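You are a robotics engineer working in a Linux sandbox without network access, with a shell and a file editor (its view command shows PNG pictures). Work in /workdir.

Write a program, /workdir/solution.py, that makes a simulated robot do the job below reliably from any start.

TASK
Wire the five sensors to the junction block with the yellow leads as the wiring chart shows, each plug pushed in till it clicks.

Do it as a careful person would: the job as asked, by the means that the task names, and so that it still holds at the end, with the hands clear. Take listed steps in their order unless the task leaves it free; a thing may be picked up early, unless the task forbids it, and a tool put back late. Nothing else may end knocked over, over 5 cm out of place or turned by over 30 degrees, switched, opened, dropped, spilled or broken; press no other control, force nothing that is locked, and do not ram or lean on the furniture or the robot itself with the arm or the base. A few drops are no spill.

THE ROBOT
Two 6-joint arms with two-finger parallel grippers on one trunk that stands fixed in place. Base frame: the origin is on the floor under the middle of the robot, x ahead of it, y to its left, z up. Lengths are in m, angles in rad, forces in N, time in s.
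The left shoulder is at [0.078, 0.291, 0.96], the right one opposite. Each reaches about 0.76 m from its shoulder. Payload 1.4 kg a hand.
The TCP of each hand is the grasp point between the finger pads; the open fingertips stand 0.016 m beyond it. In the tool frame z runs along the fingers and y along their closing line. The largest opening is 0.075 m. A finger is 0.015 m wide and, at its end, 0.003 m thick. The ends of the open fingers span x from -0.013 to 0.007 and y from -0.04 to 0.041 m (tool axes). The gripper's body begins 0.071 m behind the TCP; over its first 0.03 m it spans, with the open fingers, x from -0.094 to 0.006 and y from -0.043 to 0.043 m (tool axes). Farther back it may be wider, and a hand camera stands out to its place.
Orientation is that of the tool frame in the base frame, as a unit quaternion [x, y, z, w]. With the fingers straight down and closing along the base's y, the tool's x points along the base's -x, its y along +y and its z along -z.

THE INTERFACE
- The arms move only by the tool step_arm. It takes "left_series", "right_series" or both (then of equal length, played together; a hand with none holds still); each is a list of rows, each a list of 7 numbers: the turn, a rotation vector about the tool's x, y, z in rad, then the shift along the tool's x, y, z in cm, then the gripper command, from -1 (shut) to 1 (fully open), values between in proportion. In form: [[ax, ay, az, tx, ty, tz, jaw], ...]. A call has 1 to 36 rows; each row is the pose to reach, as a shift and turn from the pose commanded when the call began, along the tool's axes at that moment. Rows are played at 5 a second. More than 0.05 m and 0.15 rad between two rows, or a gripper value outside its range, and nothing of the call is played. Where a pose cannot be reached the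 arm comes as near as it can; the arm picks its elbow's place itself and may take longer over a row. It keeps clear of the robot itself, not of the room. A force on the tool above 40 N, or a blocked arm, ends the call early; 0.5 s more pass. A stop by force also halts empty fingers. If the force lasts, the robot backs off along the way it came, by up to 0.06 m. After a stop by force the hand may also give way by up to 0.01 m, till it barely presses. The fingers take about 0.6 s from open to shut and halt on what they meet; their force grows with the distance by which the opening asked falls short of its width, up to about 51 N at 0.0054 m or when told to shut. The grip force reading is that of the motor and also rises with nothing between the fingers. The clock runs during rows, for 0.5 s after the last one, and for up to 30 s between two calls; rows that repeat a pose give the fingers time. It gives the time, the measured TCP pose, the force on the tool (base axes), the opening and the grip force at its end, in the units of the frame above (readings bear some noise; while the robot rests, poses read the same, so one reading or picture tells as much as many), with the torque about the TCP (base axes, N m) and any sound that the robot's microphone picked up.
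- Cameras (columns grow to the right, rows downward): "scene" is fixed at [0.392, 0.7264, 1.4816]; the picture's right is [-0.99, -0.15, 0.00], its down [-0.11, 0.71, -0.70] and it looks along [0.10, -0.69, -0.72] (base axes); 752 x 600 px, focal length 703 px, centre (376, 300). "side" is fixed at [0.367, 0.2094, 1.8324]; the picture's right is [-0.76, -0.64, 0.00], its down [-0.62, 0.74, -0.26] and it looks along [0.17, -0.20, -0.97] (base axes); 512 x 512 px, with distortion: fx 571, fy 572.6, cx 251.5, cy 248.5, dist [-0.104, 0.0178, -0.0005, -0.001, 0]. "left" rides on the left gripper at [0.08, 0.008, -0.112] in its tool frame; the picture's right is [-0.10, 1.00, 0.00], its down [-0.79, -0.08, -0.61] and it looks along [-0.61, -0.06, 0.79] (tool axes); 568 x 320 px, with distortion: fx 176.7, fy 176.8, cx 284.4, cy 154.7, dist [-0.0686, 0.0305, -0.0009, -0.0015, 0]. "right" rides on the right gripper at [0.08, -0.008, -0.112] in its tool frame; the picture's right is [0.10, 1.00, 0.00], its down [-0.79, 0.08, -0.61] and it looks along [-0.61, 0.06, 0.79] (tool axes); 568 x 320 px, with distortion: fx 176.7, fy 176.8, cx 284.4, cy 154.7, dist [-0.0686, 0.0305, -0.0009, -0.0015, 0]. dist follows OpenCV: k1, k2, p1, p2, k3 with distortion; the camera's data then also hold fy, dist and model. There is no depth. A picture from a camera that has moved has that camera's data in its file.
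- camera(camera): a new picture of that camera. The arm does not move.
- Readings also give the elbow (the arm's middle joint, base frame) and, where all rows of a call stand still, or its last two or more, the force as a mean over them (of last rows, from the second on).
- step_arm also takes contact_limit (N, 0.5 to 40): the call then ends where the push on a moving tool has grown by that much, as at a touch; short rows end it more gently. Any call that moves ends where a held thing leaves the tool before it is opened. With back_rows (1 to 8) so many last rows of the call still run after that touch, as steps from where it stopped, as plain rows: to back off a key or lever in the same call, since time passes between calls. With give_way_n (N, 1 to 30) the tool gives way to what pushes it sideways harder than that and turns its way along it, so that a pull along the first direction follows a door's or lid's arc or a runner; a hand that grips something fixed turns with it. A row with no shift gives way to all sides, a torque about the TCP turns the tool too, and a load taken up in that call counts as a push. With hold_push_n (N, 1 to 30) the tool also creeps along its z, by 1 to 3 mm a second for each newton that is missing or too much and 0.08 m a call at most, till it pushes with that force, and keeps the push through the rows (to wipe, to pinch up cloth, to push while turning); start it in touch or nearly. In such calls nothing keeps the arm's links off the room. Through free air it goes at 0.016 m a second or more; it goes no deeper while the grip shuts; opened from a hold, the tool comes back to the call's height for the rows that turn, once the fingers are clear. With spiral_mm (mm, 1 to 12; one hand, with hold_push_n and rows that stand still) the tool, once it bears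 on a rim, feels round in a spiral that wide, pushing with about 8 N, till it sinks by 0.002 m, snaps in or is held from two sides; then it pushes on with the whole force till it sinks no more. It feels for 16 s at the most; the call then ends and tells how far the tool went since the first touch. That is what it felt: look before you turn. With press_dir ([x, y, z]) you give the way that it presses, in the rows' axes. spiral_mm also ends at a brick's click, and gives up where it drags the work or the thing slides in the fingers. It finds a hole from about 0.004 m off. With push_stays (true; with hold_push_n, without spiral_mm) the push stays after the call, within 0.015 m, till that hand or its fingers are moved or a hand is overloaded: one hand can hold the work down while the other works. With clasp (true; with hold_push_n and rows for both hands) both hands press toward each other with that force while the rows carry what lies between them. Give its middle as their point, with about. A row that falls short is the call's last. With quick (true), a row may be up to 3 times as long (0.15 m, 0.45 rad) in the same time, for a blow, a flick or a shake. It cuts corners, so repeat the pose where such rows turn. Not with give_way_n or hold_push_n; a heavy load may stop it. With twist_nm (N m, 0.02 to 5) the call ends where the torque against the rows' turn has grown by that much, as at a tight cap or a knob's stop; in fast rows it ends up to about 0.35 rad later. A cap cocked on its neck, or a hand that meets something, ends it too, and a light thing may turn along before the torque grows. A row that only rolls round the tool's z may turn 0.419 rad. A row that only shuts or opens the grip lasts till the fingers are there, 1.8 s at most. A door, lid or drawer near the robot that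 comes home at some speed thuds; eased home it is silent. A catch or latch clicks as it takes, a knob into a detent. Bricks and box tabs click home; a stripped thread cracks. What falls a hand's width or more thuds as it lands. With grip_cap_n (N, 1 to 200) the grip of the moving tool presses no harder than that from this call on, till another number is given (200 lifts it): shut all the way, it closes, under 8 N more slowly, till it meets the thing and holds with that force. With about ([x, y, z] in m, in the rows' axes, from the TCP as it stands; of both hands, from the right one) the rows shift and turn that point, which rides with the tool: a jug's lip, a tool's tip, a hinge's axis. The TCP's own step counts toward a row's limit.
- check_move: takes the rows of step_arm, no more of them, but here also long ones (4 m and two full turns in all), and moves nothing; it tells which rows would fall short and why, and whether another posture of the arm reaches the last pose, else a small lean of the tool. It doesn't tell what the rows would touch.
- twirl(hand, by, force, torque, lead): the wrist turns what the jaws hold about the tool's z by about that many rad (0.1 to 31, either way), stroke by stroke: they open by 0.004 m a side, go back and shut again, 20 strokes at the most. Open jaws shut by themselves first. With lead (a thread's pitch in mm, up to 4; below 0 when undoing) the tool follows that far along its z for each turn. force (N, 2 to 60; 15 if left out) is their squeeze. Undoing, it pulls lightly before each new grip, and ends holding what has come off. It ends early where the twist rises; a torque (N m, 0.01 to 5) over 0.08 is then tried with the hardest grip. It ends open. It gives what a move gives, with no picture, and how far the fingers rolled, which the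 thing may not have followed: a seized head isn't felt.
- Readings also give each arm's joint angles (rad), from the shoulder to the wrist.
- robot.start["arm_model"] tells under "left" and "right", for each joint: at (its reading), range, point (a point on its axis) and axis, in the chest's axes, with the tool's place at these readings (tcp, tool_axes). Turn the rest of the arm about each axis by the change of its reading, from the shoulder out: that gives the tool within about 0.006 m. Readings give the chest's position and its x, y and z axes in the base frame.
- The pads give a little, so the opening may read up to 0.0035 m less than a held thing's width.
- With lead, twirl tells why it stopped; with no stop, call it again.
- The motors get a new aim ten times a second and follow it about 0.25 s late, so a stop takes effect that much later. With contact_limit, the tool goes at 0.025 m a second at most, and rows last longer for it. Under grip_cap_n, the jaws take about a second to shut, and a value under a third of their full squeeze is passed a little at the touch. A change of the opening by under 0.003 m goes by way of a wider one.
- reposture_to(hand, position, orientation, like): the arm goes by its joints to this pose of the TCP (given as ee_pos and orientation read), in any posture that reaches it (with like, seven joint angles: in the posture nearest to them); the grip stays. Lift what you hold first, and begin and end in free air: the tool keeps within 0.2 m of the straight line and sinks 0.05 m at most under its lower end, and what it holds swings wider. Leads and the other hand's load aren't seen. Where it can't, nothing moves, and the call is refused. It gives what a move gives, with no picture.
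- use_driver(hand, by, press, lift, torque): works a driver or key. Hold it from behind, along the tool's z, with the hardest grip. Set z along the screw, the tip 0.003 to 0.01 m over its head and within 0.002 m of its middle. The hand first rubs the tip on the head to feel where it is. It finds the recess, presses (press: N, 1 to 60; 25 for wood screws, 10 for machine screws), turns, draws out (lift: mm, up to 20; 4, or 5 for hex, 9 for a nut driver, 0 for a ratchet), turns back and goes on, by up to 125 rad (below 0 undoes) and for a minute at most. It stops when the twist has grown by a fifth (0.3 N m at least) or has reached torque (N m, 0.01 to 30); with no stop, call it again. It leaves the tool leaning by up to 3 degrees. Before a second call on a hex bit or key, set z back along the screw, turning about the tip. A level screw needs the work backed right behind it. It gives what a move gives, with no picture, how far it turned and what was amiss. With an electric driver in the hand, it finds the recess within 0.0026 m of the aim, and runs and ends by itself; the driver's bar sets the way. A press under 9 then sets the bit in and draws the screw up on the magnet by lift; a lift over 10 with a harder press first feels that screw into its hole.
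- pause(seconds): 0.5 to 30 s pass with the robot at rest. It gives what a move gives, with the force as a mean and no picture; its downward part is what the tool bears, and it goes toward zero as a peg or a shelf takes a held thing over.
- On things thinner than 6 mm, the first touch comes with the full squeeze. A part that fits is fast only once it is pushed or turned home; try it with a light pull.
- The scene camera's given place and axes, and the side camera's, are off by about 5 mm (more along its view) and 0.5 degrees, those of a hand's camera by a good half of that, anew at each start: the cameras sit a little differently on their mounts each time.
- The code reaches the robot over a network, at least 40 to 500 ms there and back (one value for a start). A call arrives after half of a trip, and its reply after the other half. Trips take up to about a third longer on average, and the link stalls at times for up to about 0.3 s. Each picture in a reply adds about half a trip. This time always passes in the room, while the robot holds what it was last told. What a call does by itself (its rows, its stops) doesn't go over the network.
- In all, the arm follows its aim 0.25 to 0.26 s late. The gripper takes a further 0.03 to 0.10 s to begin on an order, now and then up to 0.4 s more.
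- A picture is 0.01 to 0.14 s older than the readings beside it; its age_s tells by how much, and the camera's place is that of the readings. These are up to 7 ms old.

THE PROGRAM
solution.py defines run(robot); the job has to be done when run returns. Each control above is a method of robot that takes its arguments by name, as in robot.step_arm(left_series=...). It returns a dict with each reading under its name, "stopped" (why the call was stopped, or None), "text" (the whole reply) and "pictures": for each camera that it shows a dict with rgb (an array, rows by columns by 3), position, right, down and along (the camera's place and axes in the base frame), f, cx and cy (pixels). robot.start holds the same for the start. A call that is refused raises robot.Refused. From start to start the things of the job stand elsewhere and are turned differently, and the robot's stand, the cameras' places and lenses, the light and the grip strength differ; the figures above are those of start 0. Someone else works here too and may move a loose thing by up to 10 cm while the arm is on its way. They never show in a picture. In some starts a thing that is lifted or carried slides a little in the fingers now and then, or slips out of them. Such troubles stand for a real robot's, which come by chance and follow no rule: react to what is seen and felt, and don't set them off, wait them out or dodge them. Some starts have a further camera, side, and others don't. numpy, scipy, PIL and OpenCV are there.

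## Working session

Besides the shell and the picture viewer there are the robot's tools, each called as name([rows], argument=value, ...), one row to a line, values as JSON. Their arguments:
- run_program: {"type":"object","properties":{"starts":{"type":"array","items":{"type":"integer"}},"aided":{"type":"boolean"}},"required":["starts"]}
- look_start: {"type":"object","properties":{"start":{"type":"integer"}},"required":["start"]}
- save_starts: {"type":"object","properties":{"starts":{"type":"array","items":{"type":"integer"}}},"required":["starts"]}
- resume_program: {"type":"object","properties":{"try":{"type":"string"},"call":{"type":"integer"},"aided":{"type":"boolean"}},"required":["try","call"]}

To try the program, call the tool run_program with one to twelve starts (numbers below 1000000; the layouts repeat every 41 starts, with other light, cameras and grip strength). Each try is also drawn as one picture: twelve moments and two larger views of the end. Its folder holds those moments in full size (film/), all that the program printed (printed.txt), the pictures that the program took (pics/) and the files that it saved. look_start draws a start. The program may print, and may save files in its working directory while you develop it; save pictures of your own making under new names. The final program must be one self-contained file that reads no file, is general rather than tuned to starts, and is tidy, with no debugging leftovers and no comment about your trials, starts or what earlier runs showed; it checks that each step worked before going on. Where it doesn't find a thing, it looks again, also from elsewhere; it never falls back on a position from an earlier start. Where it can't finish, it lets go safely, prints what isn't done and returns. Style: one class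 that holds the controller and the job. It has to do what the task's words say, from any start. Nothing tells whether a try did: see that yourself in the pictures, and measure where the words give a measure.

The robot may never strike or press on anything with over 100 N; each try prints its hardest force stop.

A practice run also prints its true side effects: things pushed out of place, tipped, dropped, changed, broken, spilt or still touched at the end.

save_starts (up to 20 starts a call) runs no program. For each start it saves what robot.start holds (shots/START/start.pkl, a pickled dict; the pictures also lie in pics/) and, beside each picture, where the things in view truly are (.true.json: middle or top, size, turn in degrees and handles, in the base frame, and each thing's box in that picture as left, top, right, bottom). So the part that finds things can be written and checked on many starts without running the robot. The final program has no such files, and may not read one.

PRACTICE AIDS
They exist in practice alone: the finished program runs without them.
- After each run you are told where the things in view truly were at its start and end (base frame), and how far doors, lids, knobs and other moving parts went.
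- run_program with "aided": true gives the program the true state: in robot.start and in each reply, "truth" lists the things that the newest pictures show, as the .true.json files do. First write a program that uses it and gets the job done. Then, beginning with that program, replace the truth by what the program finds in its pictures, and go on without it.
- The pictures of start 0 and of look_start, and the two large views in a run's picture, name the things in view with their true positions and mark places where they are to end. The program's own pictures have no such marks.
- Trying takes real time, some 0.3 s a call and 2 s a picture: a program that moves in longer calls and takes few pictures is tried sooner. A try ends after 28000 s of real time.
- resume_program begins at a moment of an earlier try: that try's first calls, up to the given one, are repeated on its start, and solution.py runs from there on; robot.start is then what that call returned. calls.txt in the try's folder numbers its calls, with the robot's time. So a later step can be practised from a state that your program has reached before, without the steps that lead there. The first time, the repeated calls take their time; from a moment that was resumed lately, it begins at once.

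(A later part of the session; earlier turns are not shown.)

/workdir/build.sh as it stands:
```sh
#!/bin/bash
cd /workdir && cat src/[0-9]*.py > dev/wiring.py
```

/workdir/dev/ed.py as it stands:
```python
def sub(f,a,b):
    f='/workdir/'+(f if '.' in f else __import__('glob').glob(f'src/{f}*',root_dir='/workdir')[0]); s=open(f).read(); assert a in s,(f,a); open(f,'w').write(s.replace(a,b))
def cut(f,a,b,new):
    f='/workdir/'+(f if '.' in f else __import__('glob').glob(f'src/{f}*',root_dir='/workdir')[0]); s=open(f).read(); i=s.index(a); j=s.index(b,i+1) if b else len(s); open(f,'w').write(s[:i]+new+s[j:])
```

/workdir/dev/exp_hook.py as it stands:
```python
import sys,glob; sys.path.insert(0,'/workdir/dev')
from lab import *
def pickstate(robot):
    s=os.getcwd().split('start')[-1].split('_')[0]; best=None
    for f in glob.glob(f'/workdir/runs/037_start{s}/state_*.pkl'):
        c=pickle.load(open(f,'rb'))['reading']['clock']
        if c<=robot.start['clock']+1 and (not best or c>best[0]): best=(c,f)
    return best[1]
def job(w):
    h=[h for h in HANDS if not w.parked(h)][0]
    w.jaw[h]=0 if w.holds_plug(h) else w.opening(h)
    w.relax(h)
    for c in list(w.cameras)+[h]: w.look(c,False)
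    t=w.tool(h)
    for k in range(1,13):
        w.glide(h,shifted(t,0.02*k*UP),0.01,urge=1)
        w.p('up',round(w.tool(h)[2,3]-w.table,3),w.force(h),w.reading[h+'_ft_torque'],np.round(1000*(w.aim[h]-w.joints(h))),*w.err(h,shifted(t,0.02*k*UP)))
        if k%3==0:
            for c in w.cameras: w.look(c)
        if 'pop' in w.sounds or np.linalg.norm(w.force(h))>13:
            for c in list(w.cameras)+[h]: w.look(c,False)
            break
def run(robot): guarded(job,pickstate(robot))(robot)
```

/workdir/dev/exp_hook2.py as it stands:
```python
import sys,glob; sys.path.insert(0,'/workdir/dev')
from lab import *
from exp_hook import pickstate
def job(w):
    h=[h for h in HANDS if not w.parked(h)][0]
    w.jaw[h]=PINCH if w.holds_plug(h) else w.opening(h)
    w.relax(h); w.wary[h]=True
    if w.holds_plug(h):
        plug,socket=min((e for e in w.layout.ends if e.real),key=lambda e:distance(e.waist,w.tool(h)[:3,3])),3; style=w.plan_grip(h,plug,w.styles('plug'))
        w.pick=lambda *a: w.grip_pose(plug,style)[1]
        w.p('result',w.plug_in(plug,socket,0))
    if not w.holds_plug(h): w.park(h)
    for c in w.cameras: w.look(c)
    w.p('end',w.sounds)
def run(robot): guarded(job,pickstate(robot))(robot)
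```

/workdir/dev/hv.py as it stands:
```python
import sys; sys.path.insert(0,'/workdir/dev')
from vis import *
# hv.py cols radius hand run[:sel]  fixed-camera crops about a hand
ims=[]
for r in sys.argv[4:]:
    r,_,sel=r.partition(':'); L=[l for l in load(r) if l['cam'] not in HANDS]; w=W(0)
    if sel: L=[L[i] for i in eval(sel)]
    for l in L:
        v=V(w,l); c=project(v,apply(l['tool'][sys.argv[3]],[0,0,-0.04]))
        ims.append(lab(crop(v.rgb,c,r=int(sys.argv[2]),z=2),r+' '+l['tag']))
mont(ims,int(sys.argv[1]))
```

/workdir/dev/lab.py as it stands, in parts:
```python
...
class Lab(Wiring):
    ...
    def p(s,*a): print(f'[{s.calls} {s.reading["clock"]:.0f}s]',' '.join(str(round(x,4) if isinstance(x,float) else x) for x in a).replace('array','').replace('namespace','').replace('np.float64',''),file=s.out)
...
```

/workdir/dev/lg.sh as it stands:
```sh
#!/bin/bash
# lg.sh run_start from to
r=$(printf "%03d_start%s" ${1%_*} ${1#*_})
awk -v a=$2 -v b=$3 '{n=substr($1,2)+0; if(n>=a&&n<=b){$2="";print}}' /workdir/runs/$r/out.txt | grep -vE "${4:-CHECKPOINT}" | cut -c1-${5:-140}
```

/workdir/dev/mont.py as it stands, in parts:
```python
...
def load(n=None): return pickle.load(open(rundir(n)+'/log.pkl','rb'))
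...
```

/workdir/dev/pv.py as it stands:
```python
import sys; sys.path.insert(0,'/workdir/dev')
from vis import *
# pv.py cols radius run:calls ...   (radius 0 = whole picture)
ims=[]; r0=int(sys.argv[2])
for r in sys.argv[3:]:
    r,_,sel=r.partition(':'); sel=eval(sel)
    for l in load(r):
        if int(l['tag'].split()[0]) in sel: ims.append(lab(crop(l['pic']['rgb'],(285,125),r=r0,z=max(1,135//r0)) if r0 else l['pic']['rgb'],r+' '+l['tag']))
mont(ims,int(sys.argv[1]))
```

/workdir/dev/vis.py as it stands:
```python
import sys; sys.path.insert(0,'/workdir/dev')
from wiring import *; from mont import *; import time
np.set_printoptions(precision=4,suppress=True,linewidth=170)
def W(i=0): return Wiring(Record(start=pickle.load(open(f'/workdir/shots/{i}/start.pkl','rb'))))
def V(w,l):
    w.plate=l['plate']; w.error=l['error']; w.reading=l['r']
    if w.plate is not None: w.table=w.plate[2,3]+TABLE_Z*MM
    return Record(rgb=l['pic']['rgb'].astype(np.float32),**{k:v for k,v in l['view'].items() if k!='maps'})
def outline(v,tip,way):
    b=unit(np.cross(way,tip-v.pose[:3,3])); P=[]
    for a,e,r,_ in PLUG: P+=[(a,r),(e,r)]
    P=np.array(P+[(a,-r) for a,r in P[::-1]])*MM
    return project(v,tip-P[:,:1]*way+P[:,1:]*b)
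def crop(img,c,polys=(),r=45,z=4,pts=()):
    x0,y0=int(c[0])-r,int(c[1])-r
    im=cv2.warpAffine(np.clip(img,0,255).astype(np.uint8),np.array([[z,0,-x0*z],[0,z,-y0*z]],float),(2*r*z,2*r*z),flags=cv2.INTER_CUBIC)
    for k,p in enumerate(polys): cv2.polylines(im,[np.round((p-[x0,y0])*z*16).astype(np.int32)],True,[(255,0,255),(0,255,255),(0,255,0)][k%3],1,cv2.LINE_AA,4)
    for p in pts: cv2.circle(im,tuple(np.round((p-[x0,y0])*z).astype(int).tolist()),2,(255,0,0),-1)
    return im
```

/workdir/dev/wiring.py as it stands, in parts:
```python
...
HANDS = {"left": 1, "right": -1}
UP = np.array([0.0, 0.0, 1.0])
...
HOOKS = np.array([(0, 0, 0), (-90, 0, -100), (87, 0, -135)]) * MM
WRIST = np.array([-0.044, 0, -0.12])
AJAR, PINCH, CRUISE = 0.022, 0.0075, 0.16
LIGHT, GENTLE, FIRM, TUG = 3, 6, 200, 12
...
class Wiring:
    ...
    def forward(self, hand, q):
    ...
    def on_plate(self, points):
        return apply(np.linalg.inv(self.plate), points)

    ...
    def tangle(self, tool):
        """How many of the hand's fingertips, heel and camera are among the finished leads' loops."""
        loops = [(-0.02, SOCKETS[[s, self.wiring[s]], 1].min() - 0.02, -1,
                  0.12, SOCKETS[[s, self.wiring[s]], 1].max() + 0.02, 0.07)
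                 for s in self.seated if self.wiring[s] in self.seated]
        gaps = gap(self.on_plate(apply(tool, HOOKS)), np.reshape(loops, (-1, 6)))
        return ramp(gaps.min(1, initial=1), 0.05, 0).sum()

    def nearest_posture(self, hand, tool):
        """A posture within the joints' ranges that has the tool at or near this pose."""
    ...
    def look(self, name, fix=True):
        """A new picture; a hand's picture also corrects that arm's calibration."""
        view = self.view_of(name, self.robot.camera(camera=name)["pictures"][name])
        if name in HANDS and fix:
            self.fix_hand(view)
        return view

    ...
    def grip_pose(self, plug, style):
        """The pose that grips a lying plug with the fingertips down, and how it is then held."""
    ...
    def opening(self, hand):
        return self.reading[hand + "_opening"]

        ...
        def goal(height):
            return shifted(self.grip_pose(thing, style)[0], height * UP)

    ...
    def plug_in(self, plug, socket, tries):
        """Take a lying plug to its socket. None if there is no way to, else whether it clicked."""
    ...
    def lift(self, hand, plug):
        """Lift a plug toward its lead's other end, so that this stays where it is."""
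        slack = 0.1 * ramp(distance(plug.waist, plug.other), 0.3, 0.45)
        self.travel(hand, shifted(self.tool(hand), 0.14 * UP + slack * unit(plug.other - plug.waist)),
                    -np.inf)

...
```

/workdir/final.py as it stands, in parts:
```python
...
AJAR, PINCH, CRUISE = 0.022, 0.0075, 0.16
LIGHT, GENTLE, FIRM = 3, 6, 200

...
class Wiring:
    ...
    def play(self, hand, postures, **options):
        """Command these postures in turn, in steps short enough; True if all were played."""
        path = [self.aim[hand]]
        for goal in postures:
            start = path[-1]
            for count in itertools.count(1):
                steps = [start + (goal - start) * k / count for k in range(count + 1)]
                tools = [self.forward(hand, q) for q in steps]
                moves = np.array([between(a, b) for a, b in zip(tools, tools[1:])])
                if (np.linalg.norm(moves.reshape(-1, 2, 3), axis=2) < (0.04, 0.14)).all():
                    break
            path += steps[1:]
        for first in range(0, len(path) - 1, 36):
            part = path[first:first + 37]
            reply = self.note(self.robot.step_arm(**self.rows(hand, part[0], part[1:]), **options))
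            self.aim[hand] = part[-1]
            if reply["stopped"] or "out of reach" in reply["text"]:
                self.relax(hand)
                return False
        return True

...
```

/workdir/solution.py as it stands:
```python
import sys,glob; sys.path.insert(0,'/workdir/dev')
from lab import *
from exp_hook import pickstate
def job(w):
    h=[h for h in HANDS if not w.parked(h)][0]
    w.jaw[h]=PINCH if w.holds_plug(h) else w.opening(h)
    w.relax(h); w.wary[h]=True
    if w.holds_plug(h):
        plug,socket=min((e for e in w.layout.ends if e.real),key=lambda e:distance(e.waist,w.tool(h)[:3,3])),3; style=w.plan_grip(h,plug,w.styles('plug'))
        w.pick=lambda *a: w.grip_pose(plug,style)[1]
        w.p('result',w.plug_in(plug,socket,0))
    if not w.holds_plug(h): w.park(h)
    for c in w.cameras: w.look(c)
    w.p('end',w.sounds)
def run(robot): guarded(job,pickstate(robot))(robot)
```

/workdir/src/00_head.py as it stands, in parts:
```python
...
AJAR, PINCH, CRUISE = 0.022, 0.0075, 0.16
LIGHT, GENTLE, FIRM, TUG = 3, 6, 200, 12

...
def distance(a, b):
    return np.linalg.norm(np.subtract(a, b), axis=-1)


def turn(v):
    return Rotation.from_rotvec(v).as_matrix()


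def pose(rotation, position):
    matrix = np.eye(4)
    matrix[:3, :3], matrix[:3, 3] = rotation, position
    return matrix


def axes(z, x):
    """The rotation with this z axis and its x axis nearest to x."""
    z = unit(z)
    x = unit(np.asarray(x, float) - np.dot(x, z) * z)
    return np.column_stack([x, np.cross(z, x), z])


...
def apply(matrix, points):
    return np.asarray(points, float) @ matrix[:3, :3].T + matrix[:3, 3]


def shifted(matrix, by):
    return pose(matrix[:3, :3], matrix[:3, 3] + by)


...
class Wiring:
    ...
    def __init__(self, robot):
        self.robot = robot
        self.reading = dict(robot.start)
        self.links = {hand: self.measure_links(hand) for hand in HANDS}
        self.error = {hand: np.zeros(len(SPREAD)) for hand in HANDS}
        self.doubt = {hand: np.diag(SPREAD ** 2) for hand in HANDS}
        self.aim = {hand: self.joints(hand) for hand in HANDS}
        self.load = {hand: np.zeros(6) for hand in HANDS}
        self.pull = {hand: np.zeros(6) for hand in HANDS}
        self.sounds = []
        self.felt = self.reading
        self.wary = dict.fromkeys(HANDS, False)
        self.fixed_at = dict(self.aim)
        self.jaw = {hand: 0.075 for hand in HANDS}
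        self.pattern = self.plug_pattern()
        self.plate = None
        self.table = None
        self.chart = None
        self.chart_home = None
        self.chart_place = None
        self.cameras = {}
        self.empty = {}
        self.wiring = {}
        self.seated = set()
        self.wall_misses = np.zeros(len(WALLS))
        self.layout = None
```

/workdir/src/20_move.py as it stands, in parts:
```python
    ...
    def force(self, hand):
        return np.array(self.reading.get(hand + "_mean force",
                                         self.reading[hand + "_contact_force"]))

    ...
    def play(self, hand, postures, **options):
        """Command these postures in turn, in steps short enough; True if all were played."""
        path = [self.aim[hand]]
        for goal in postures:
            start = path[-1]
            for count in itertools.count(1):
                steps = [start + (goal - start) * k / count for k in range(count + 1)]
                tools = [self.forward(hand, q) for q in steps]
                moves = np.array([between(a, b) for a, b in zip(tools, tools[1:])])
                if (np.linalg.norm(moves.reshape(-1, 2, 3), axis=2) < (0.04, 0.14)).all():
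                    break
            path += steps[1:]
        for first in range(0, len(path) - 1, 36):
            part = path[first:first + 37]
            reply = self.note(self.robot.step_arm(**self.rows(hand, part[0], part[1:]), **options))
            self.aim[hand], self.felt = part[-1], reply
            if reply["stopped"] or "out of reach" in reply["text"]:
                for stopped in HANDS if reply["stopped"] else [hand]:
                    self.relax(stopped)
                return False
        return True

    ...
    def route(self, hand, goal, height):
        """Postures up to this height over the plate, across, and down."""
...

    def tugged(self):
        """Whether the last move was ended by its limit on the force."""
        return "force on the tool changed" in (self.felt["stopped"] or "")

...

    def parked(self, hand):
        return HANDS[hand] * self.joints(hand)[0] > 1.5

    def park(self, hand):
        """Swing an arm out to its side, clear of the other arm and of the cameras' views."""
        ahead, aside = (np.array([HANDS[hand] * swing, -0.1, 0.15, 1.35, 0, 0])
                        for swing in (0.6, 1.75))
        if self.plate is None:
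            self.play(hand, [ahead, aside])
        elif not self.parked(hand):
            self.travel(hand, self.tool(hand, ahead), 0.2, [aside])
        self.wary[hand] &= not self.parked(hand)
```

```bash
cd /workdir && python - <<'E'
import sys; sys.path.insert(0,'dev')
from ed import *
sub('00',"        self.felt = self.reading\n        self.wary = dict.fromkeys(HANDS, False)\n","")
sub('00',"LIGHT, GENTLE, FIRM, TUG = 3, 6, 200, 12","LIGHT, GENTLE, FIRM = 3, 6, 200")
sub('20',"            self.aim[hand], self.felt = part[-1], reply\n","            self.aim[hand] = part[-1]\n")
sub('20',"        self.wary[hand] &= not self.parked(hand)\n","")
cut('20',"    def tugged(self","    def parked",'''    def feel(self, hand, tools):
        """Go through these poses in short steps; False as soon as something tugs at the hand."""
        for tool in tools:
            first, last = self.aim[hand], self.nearest_posture(hand, tool)
            way = distance(*(apply(self.forward(hand, q), HOOKS) for q in (first, last))).max()
            for q in np.linspace(first, last, int(way / 0.02) + 2)[1:]:
                self.play(hand, [q])
                lever = self.tool(hand)[:3, 3] - self.links[hand].foot
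                if np.linalg.norm(np.cross(lever, self.force(hand))) > 2.8:
                    return False
        return True

    def get_clear(self, hand, toward):
        """Raise the hand higher than the loops reach, and a little toward a place.

        Where a loop tugs at its heel or at its camera, the hand tips that down to shed it.
        """
        tool, nod = self.tool(hand), 0
        aside = (toward - tool[:3, 3]) * [1, 1, 0]
        aside *= 0.1 / max(np.linalg.norm(aside), 0.1)
        tools = [shifted(tool, (self.table + height - tool[2, 3]) * UP + share * aside)
                 for height, share in ((0.14, 0), (0.19, 0.3), (0.25, 1))]
        for _ in range(5):
            if self.feel(hand, tools):
                return
            tool = self.tool(hand)
            wrist, side = apply(tool, WRIST) - 0.03 * UP, tool[:3, 1]
            at_heel = side @ self.reading[hand + "_ft_torque"] > -0.05 * self.force(hand)[2]
            nod = -nod or (1.2 if at_heel else -1.2)
            self.p('SHED', nod, self.on_plate(tool[:3, 3]), self.force(hand), self.reading[hand + '_ft_torque']); [self.look(c, tag='caught') for c in self.cameras]  #DEV
            rotation = turn(nod * side) @ axes(-UP, np.cross(UP, side))
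            tipped = pose(rotation, wrist - rotation @ WRIST)
            tools = [shifted(tool, -0.02 * UP)] + [
                shifted(tipped, max(self.table + height - wrist[2], 0) * UP)
                for height in (0.22, 0.32, 0.42)]

    def travel(self, hand, goal, height=CRUISE, onward=()):
        """Take the hand to a pose, and on to these postures; True if it got there.

        Where the finished leads' loops stand, it goes straight down, and up by feel.
        """
        self.load[hand] = self.pull[hand] = np.zeros(6)
        leaves, enters = (tool[2, 3] < self.table + 0.08 and self.tangle(tool) > 0
                          for tool in (self.tool(hand), goal))
        if leaves:
            self.p('CLEAR', round(self.tangle(self.tool(hand)), 1))  #DEV
            self.get_clear(hand, goal[:3, 3])
        path = self.route(hand, goal, max(height, CRUISE) if leaves or enters else height)
        path += onward
        return self.play(hand, path + path[-1:])

''')
sub('dev/exp_hook2.py',"; w.wary[h]=True","")
sub('dev/exp_hook2.py',"        w.pick=lambda *a: w.grip_pose(plug,style)[1]\n        w.p('result',w.plug_in(plug,socket,0))","        w.lift(h,plug); w.p('lifted',w.opening(h),w.force(h))")
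E
./build.sh; cp dev/exp_hook2.py solution.py
```

```text
(no output)
```

resume_program(try="037_start14", call=256)

```text
start 14: the program ran to its end; ended at 469 s after 18 calls; force stops 0; side effects: sw lead3 b is still touched; sw lead2 is still touched; picture: runs/047_start14/film.png
truly, at the start (base frame, m): sensor lead middle [0.501, 0.113, 0.744]; sensor plug middle [0.491, 0.389, 0.747], turned -4.0 degrees; sensor plug middle [0.514, -0.163, 0.747], turned -36.0 degrees; sensor lead middle [0.503, 0.017, 0.744]; sensor plug middle [0.52, 0.293, 0.747], turned 2.0 degrees; sensor plug middle [0.497, -0.26, 0.747], turned 8.0 degrees; sensor lead middle [0.512, 0.091, 0.744]; sensor plug middle [0.563, 0.363, 0.747], turned 38.0 degrees; sensor plug middle [0.464, -0.182, 0.747], turned -4.0 degrees; sensor lead middle [0.639, -0.052, 0.743]; sensor plug middle [0.667, 0.224, 0.747], turned 4.0 degrees; sensor plug middle [0.603, -0.327, 0.747], turned -3.0 degrees; sensor lead middle [0.705, 0.064, 0.743]; sensor plug middle [0.678, 0.34, 0.747], turned 10.0 degrees; sensor plug middle [0.732, -0.212, 0.747], turned 10.0 degrees; foot bush middle [0.397, -0.508, 0.755], turned 180.0 degrees
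truly, at the end (base frame, m): sensor lead middle [0.488, 0.176, 0.797]; sensor plug middle [0.417, 0.205, 0.793], turned -135.0 degrees; sensor plug middle [0.414, 0.124, 0.785], turned 180.0 degrees; sensor lead middle [0.437, -0.058, 0.858]; sensor plug middle [0.414, -0.044, 0.785], turned 0.0 degrees; sensor plug middle [0.415, -0.145, 0.794], turned -43.0 degrees; sensor lead middle [0.485, 0.141, 0.785]; sensor plug middle [0.56, 0.379, 0.747], turned -16.0 degrees; sensor plug middle [0.46, -0.062, 0.895], turned -174.0 degrees; sensor lead middle [0.639, -0.052, 0.743]; sensor plug middle [0.667, 0.224, 0.747], turned 4.0 degrees; sensor plug middle [0.603, -0.327, 0.747], turned -3.0 degrees; sensor lead middle [0.705, 0.064, 0.743]; sensor plug middle [0.678, 0.34, 0.747], turned 10.0 degrees; sensor plug middle [0.732, -0.212, 0.747], turned 10.0 degrees; wiring chart middle [0.832, 0.119, 0.873], turned -84.0 degrees
```

resume_program(try="037_start6", call=348)

```text
start 6: the program ran to its end; ended at 624 s after 18 calls; force stops 0; side effects: sw lead3 b is still touched; sw lead2 is still touched; picture: runs/048_start6/film.png
truly, at the start (base frame, m): sensor lead middle [0.512, 0.033, 0.745]; sensor plug middle [0.518, 0.311, 0.747], turned 176.0 degrees; sensor plug middle [0.515, -0.244, 0.747], turned -3.0 degrees; sensor lead middle [0.56, -0.042, 0.744]; sensor plug middle [0.591, 0.233, 0.747], turned -1.0 degrees; sensor plug middle [0.554, -0.318, 0.747], turned 19.0 degrees; sensor lead middle [0.548, 0.12, 0.743]; sensor plug middle [0.528, 0.397, 0.747], turned 6.0 degrees; sensor plug middle [0.569, -0.156, 0.747], turned 3.0 degrees; sensor lead middle [0.647, -0.109, 0.743]; sensor plug middle [0.678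, 0.166, 0.747], turned -5.0 degrees; sensor plug middle [0.616, -0.385, 0.747], turned -6.0 degrees; sensor lead middle [0.757, -0.043, 0.743]; sensor plug middle [0.791, 0.232, 0.747], turned -6.0 degrees; sensor plug middle [0.723, -0.318, 0.747], turned -7.0 degrees; foot bush middle [0.447, -0.558, 0.755], turned 180.0 degrees
truly, at the end (base frame, m): sensor lead middle [0.541, 0.075, 0.82]; sensor plug middle [0.467, 0.155, 0.793], turned -135.0 degrees; sensor plug middle [0.464, 0.073, 0.785], turned -135.0 degrees; sensor lead middle [0.487, -0.116, 0.869]; sensor plug middle [0.464, -0.094, 0.786], turned 0.0 degrees; sensor plug middle [0.465, -0.195, 0.794], turned -91.0 degrees; sensor lead middle [0.52, 0.086, 0.785]; sensor plug middle [0.569, 0.337, 0.747], turned -10.0 degrees; sensor plug middle [0.514, -0.122, 0.914], turned 104.0 degrees; sensor lead middle [0.647, -0.109, 0.743]; sensor plug middle [0.678, 0.166, 0.747], turned -5.0 degrees; sensor plug middle [0.616, -0.385, 0.747], turned -5.0 degrees; sensor lead middle [0.757, -0.043, 0.743]; sensor plug middle [0.791, 0.232, 0.747], turned -6.0 degrees; sensor plug middle [0.723, -0.318, 0.747], turned -7.0 degrees; wiring chart middle [0.897, -0.034, 0.873], turned -91.0 degrees
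```

```bash
cd /workdir; cat runs/047_start14/out.txt runs/048_start6/out.txt | grep -vE 'press| est ' | cut -c1-130; python dev/hv.py 4 110 right 47_14 48_6
```

```text
[241 454s] CLEAR 2.0
[257 469s] lifted 0.0123 [-6.4 -6.6 -2. ]
[258 469s] end []
[334 610s] CLEAR 1.9
[349 624s] lifted 0.0126 [-2.8 -2.6 -0.6]
[351 624s] end ['snap']
```

View /workdir/tmp/m.png

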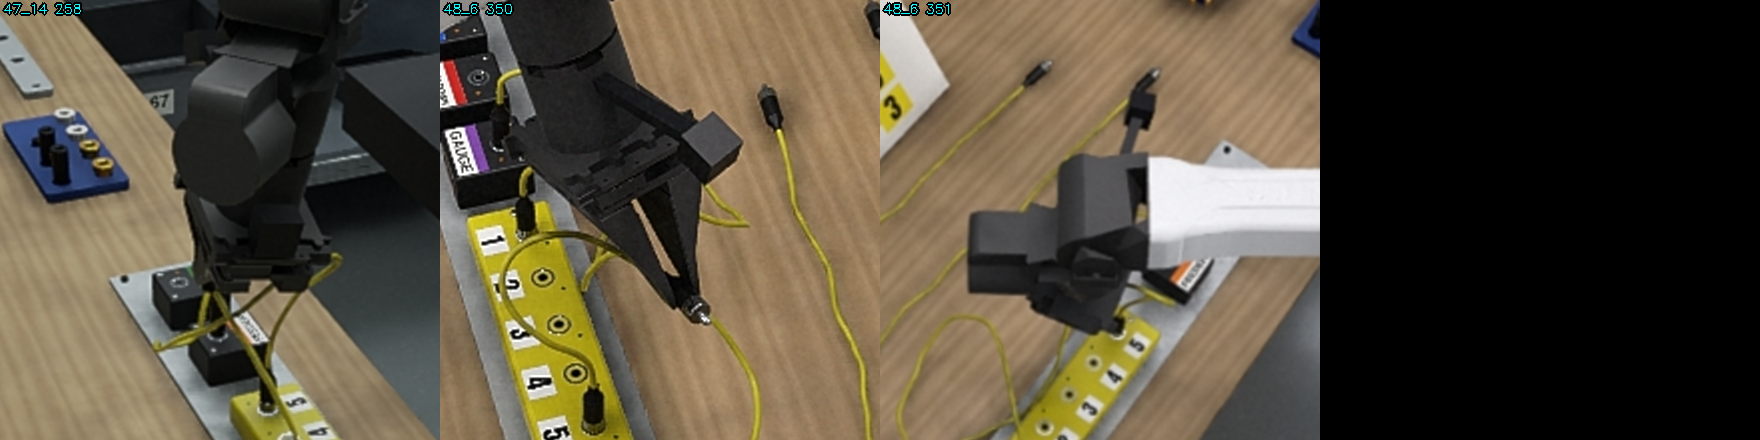

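```bash
cd /workdir && dev/lg.sh 37_14 679 760 'CHECK|press|pick fit' 130; dev/lg.sh 37_19 1012 1062 'CHECK|press|pick fit' 130; dev/lg.sh 37_6 798 860 'CHECK|press|pick fit' 130; python dev/pv.py 7 45 '37_14:range(679,722)' '37_19:range(1012,1056)' '37_6:range(798,840)'
```

```text
[679  survey 1 sure 89,236:m0.58l21 margin 12 1s
[679  PLUG 6 [ 0.0888 0.2356 -0.0255] [-0.954 0.2999 0. ] ('left', (0.0), 0.12, (0.0))
[687  landed [-0.5 0.2 -1.3] [ 0.1 0. -0. ] [-5. 0.1 3. ]
[688  gentle 0.013 [ 0.2 0. -1.1] [-0.2 -0. -0. ]
[689  shut 0.0125 58.2 [ 0.4 -0.1 -1.2] [-0.2 -0. -0. ]
[690  lifted est [33.2 -0. 13.9] 83 0 tilt 90 err [-2.1 -2.9 -2.5] tilt 101 at [ 83. 238. 2.]
[691  seen est [33. -0.9 17.2] 78 0.18 tilt 85 err [-1.5 -2. -4.4] tilt 101 at [ 83. 238. 2.]
[691  pivot plan (6, 0, 0.38)
[706  pivot 6.2 [24.4 16.8 13.9 10.2 9.2 8. 6.6 5.7 4.6 3.3] 6.0
[708  flat est [11.6 -0.9 42.4] 22 0 tilt 1 err [-3.4 1.3 -4.5] tilt 26 at [ 31. 236. 10.]
[711  walled est [17.1 0.3 32.2] 32 0.2 tilt 10 err [-1.4 -0.1 3.7] tilt 28 at [ 35. 236. 45.]
[715  over est [17.1 0.3 32.2] 32 0.2 tilt 0 err [-1.1 -0.3 2.8] tilt 18 at [ 5. 235. 37.]
[715  again est [17.5 0.1 32.1] 33 0.24 tilt 1 err [-1.2 -0.1 2.8] tilt 18 at [ 5. 235. 37.]
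[719  touch est [17.1 0.3 32.2] 32 0.2 tilt 0 err [-1.4 -1.3 2.8] tilt 17 at [ 6. 234. 28.]
[728  failed est [17.1 0.3 32.2] 32 0.2 tilt 1 err [-8. -2.9 1.3] tilt 17 at [ 7. 235. 24.]
[735  over est [17.1 0.3 32.2] 32 0.2 tilt 0 err [-1.2 -0.8 2.6] tilt 18 at [ 1. 234. 35.]
[735  again est [17. 0.2 32. ] 32 0.22 tilt 0 err [-1. -0.7 2.8] tilt 18 at [ 1. 234. 35.]
[745  touch est [17.1 0.3 32.2] 32 0.2 tilt 0 err [-2.2 -0.1 2.6] tilt 18 at [ 3. 234. 29.]
[754  failed est [17.1 0.3 32.2] 32 0.2 tilt 1 err [-8.1 -2.2 0.8] tilt 17 at [ 7. 235. 26.]
[760  over est [17.1 0.3 32.2] 32 0.2 tilt 1 err [-0.8 -0.7 2.6] tilt 17 at [ 8. 234. 40.]
[760  again est [17.6 0.2 31.6] 34 0.23 tilt 1 err [-0.7 -0.6 2.8] tilt 17 at [ 8. 234. 40.]
[1012  survey 2 sure margin 15 1s
[1012  PLUG 5 [ 0.159 0.1731 -0.0255] [0.886 0.4637 0. ] ('left', (0.25), 0.35, (0.0))
[1015  look left False [ 48. 120.] [ 0. 0. -0.] [0. 0. 0.]
[1021  landed [ 0.1 0.1 -1.6] [ 0.1 -0.2 0.1] [-2.7 1.4 5. ]
[1022  gentle 0.0131 [ 1.4 -0.9 -1.5] [ 0.4 -0.8 0.1]
[1023  shut 0.0125 35.5 [ 1.9 0.5 -1.6] [ 0.4 -0.7 0.3]
[1024  lifted est [29.2 -0. 21.2] 70 0 tilt 89 err [ 0. 1. -3.1] tilt 98 at [156. 176. 2.]
[1025  look left False [ 50. 113.] [0. 0. 0.] [ 0. 0. -0.]
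[1025  seen est [31.8 0.6 17.4] 78 0.31 tilt 97 err [-1.7 0.4 -2.3] tilt 98 at [156. 176. 2.]
[1025  pivot plan (5, 0, 0.28)
[1041  pivot 6.2 [20.1 18.6 16.6 15.4 14.9 14.8 14.4 14. 13.5 13.1] 6.9
[1043  flat est [ 7.9 0.6 42.9] 16 0 tilt 3 err [ 0.8 -3. -6.4] tilt 53 at [ 37. 303. 11.]
[1046  walled est [24. -1.5 30.1] 21 0.15 tilt 4 err [-8.8 1.4 5.4] tilt 55 at [ 39. 302. 44.]
[1050  over est [24. -1.5 30.1] 21 0.15 tilt 1 err [-8.7 2.4 5. ] tilt 52 at [ 12. 306. 35.]
[1050  again est [23.5 -1.2 30.6] 20 0.2 tilt 2 err [-8.7 2.1 4.7] tilt 52 at [ 12. 306. 35.]
[1058  touch est [24. -1.5 30.1] 21 0.15 tilt 0 err [-9.3 1.7 6. ] tilt 52 at [ 16. 307. 27.]
[798  survey 2 sure 1s
[798  PLUG 1 [ 0.0783 -0.3028 -0.0255] [ 0.2132 -0.977 0. ] ('right', (0.0), 0.12, (0.0))
[801  look right False [14. 58.] [0. 0. 0.] [-0. 0. 0.]
[803  look right False [17. 63.] [0. 0. 0.] [-0. 0. 0.]
[806  landed [1.2 0.7 0.1] [ 0.1 -0.3 -0.1] [ 0.7 -0.2 1.4]
[807  gentle 0.0129 [ 0.5 1.2 -0.9] [-0. -0.2 0.1]
[808  shut 0.0123 28.5 [ 0.4 0.7 -0.9] [-0. -0.2 0.1]
[809  lifted est [33.4 0. 14. ] 83 0 tilt 90 err [ 0.1 -0.5 -0.3] tilt 89 at [ 78. -311. 1.]
[810  look right False [17. 63.] [ 0. 0. -0.] [-0. 0. 0.]
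[810  seen est [33.4 -0.6 14.8] 82 0.33 tilt 89 err [ 0. 0.1 -0.6] tilt 89 at [ 78. -311. 1.]
[810  pivot plan (1, 0, 0.38)
[822  pivot 3.8 [21.2 14.1 5.1 3.5 1. -0. ] 5.0
[824  flat est [11.6 -0.6 42.5] 22 0 tilt 1 err [-3. -1.6 -1. ] tilt 19 at [31. 41. -5.]
[827  walled est [12.8 -0.5 36.1] 19 0.21 tilt 2 err [-1.1 0.8 4.5] tilt 21 at [31. 37. 14.]
[832  over est [12.8 -0.5 36.1] 19 0.21 tilt 0 err [-1.6 -0.2 4.3] tilt 23 at [ 4. 42. 27.]
[832  again est [12.6 -0.9 34.9] 20 0.23 tilt 0 err [-1.2 0.2 5.5] tilt 23 at [ 4. 42. 27.]
[844  touch est [12.8 -0.5 36.1] 19 0.21 tilt 0 err [-1.8 -1.3 5.3] tilt 23 at [ 4. 43. 20.]
[848  failed est [12.8 -0.5 36.1] 19 0.21 tilt 0 err [-3.8 -0.3 3.6] tilt 23 at [ 4. 43. 20.]
[854  over est [12.8 -0.5 36.1] 19 0.21 tilt 0 err [-1.6 0.4 5.1] tilt 23 at [ 3. 41. 27.]
[854  again est [ 9.1 -1.1 34.2] 13 0.19 tilt 6 err [-0.2 1. 7.7] tilt 23 at [ 3. 41. 27.]
```

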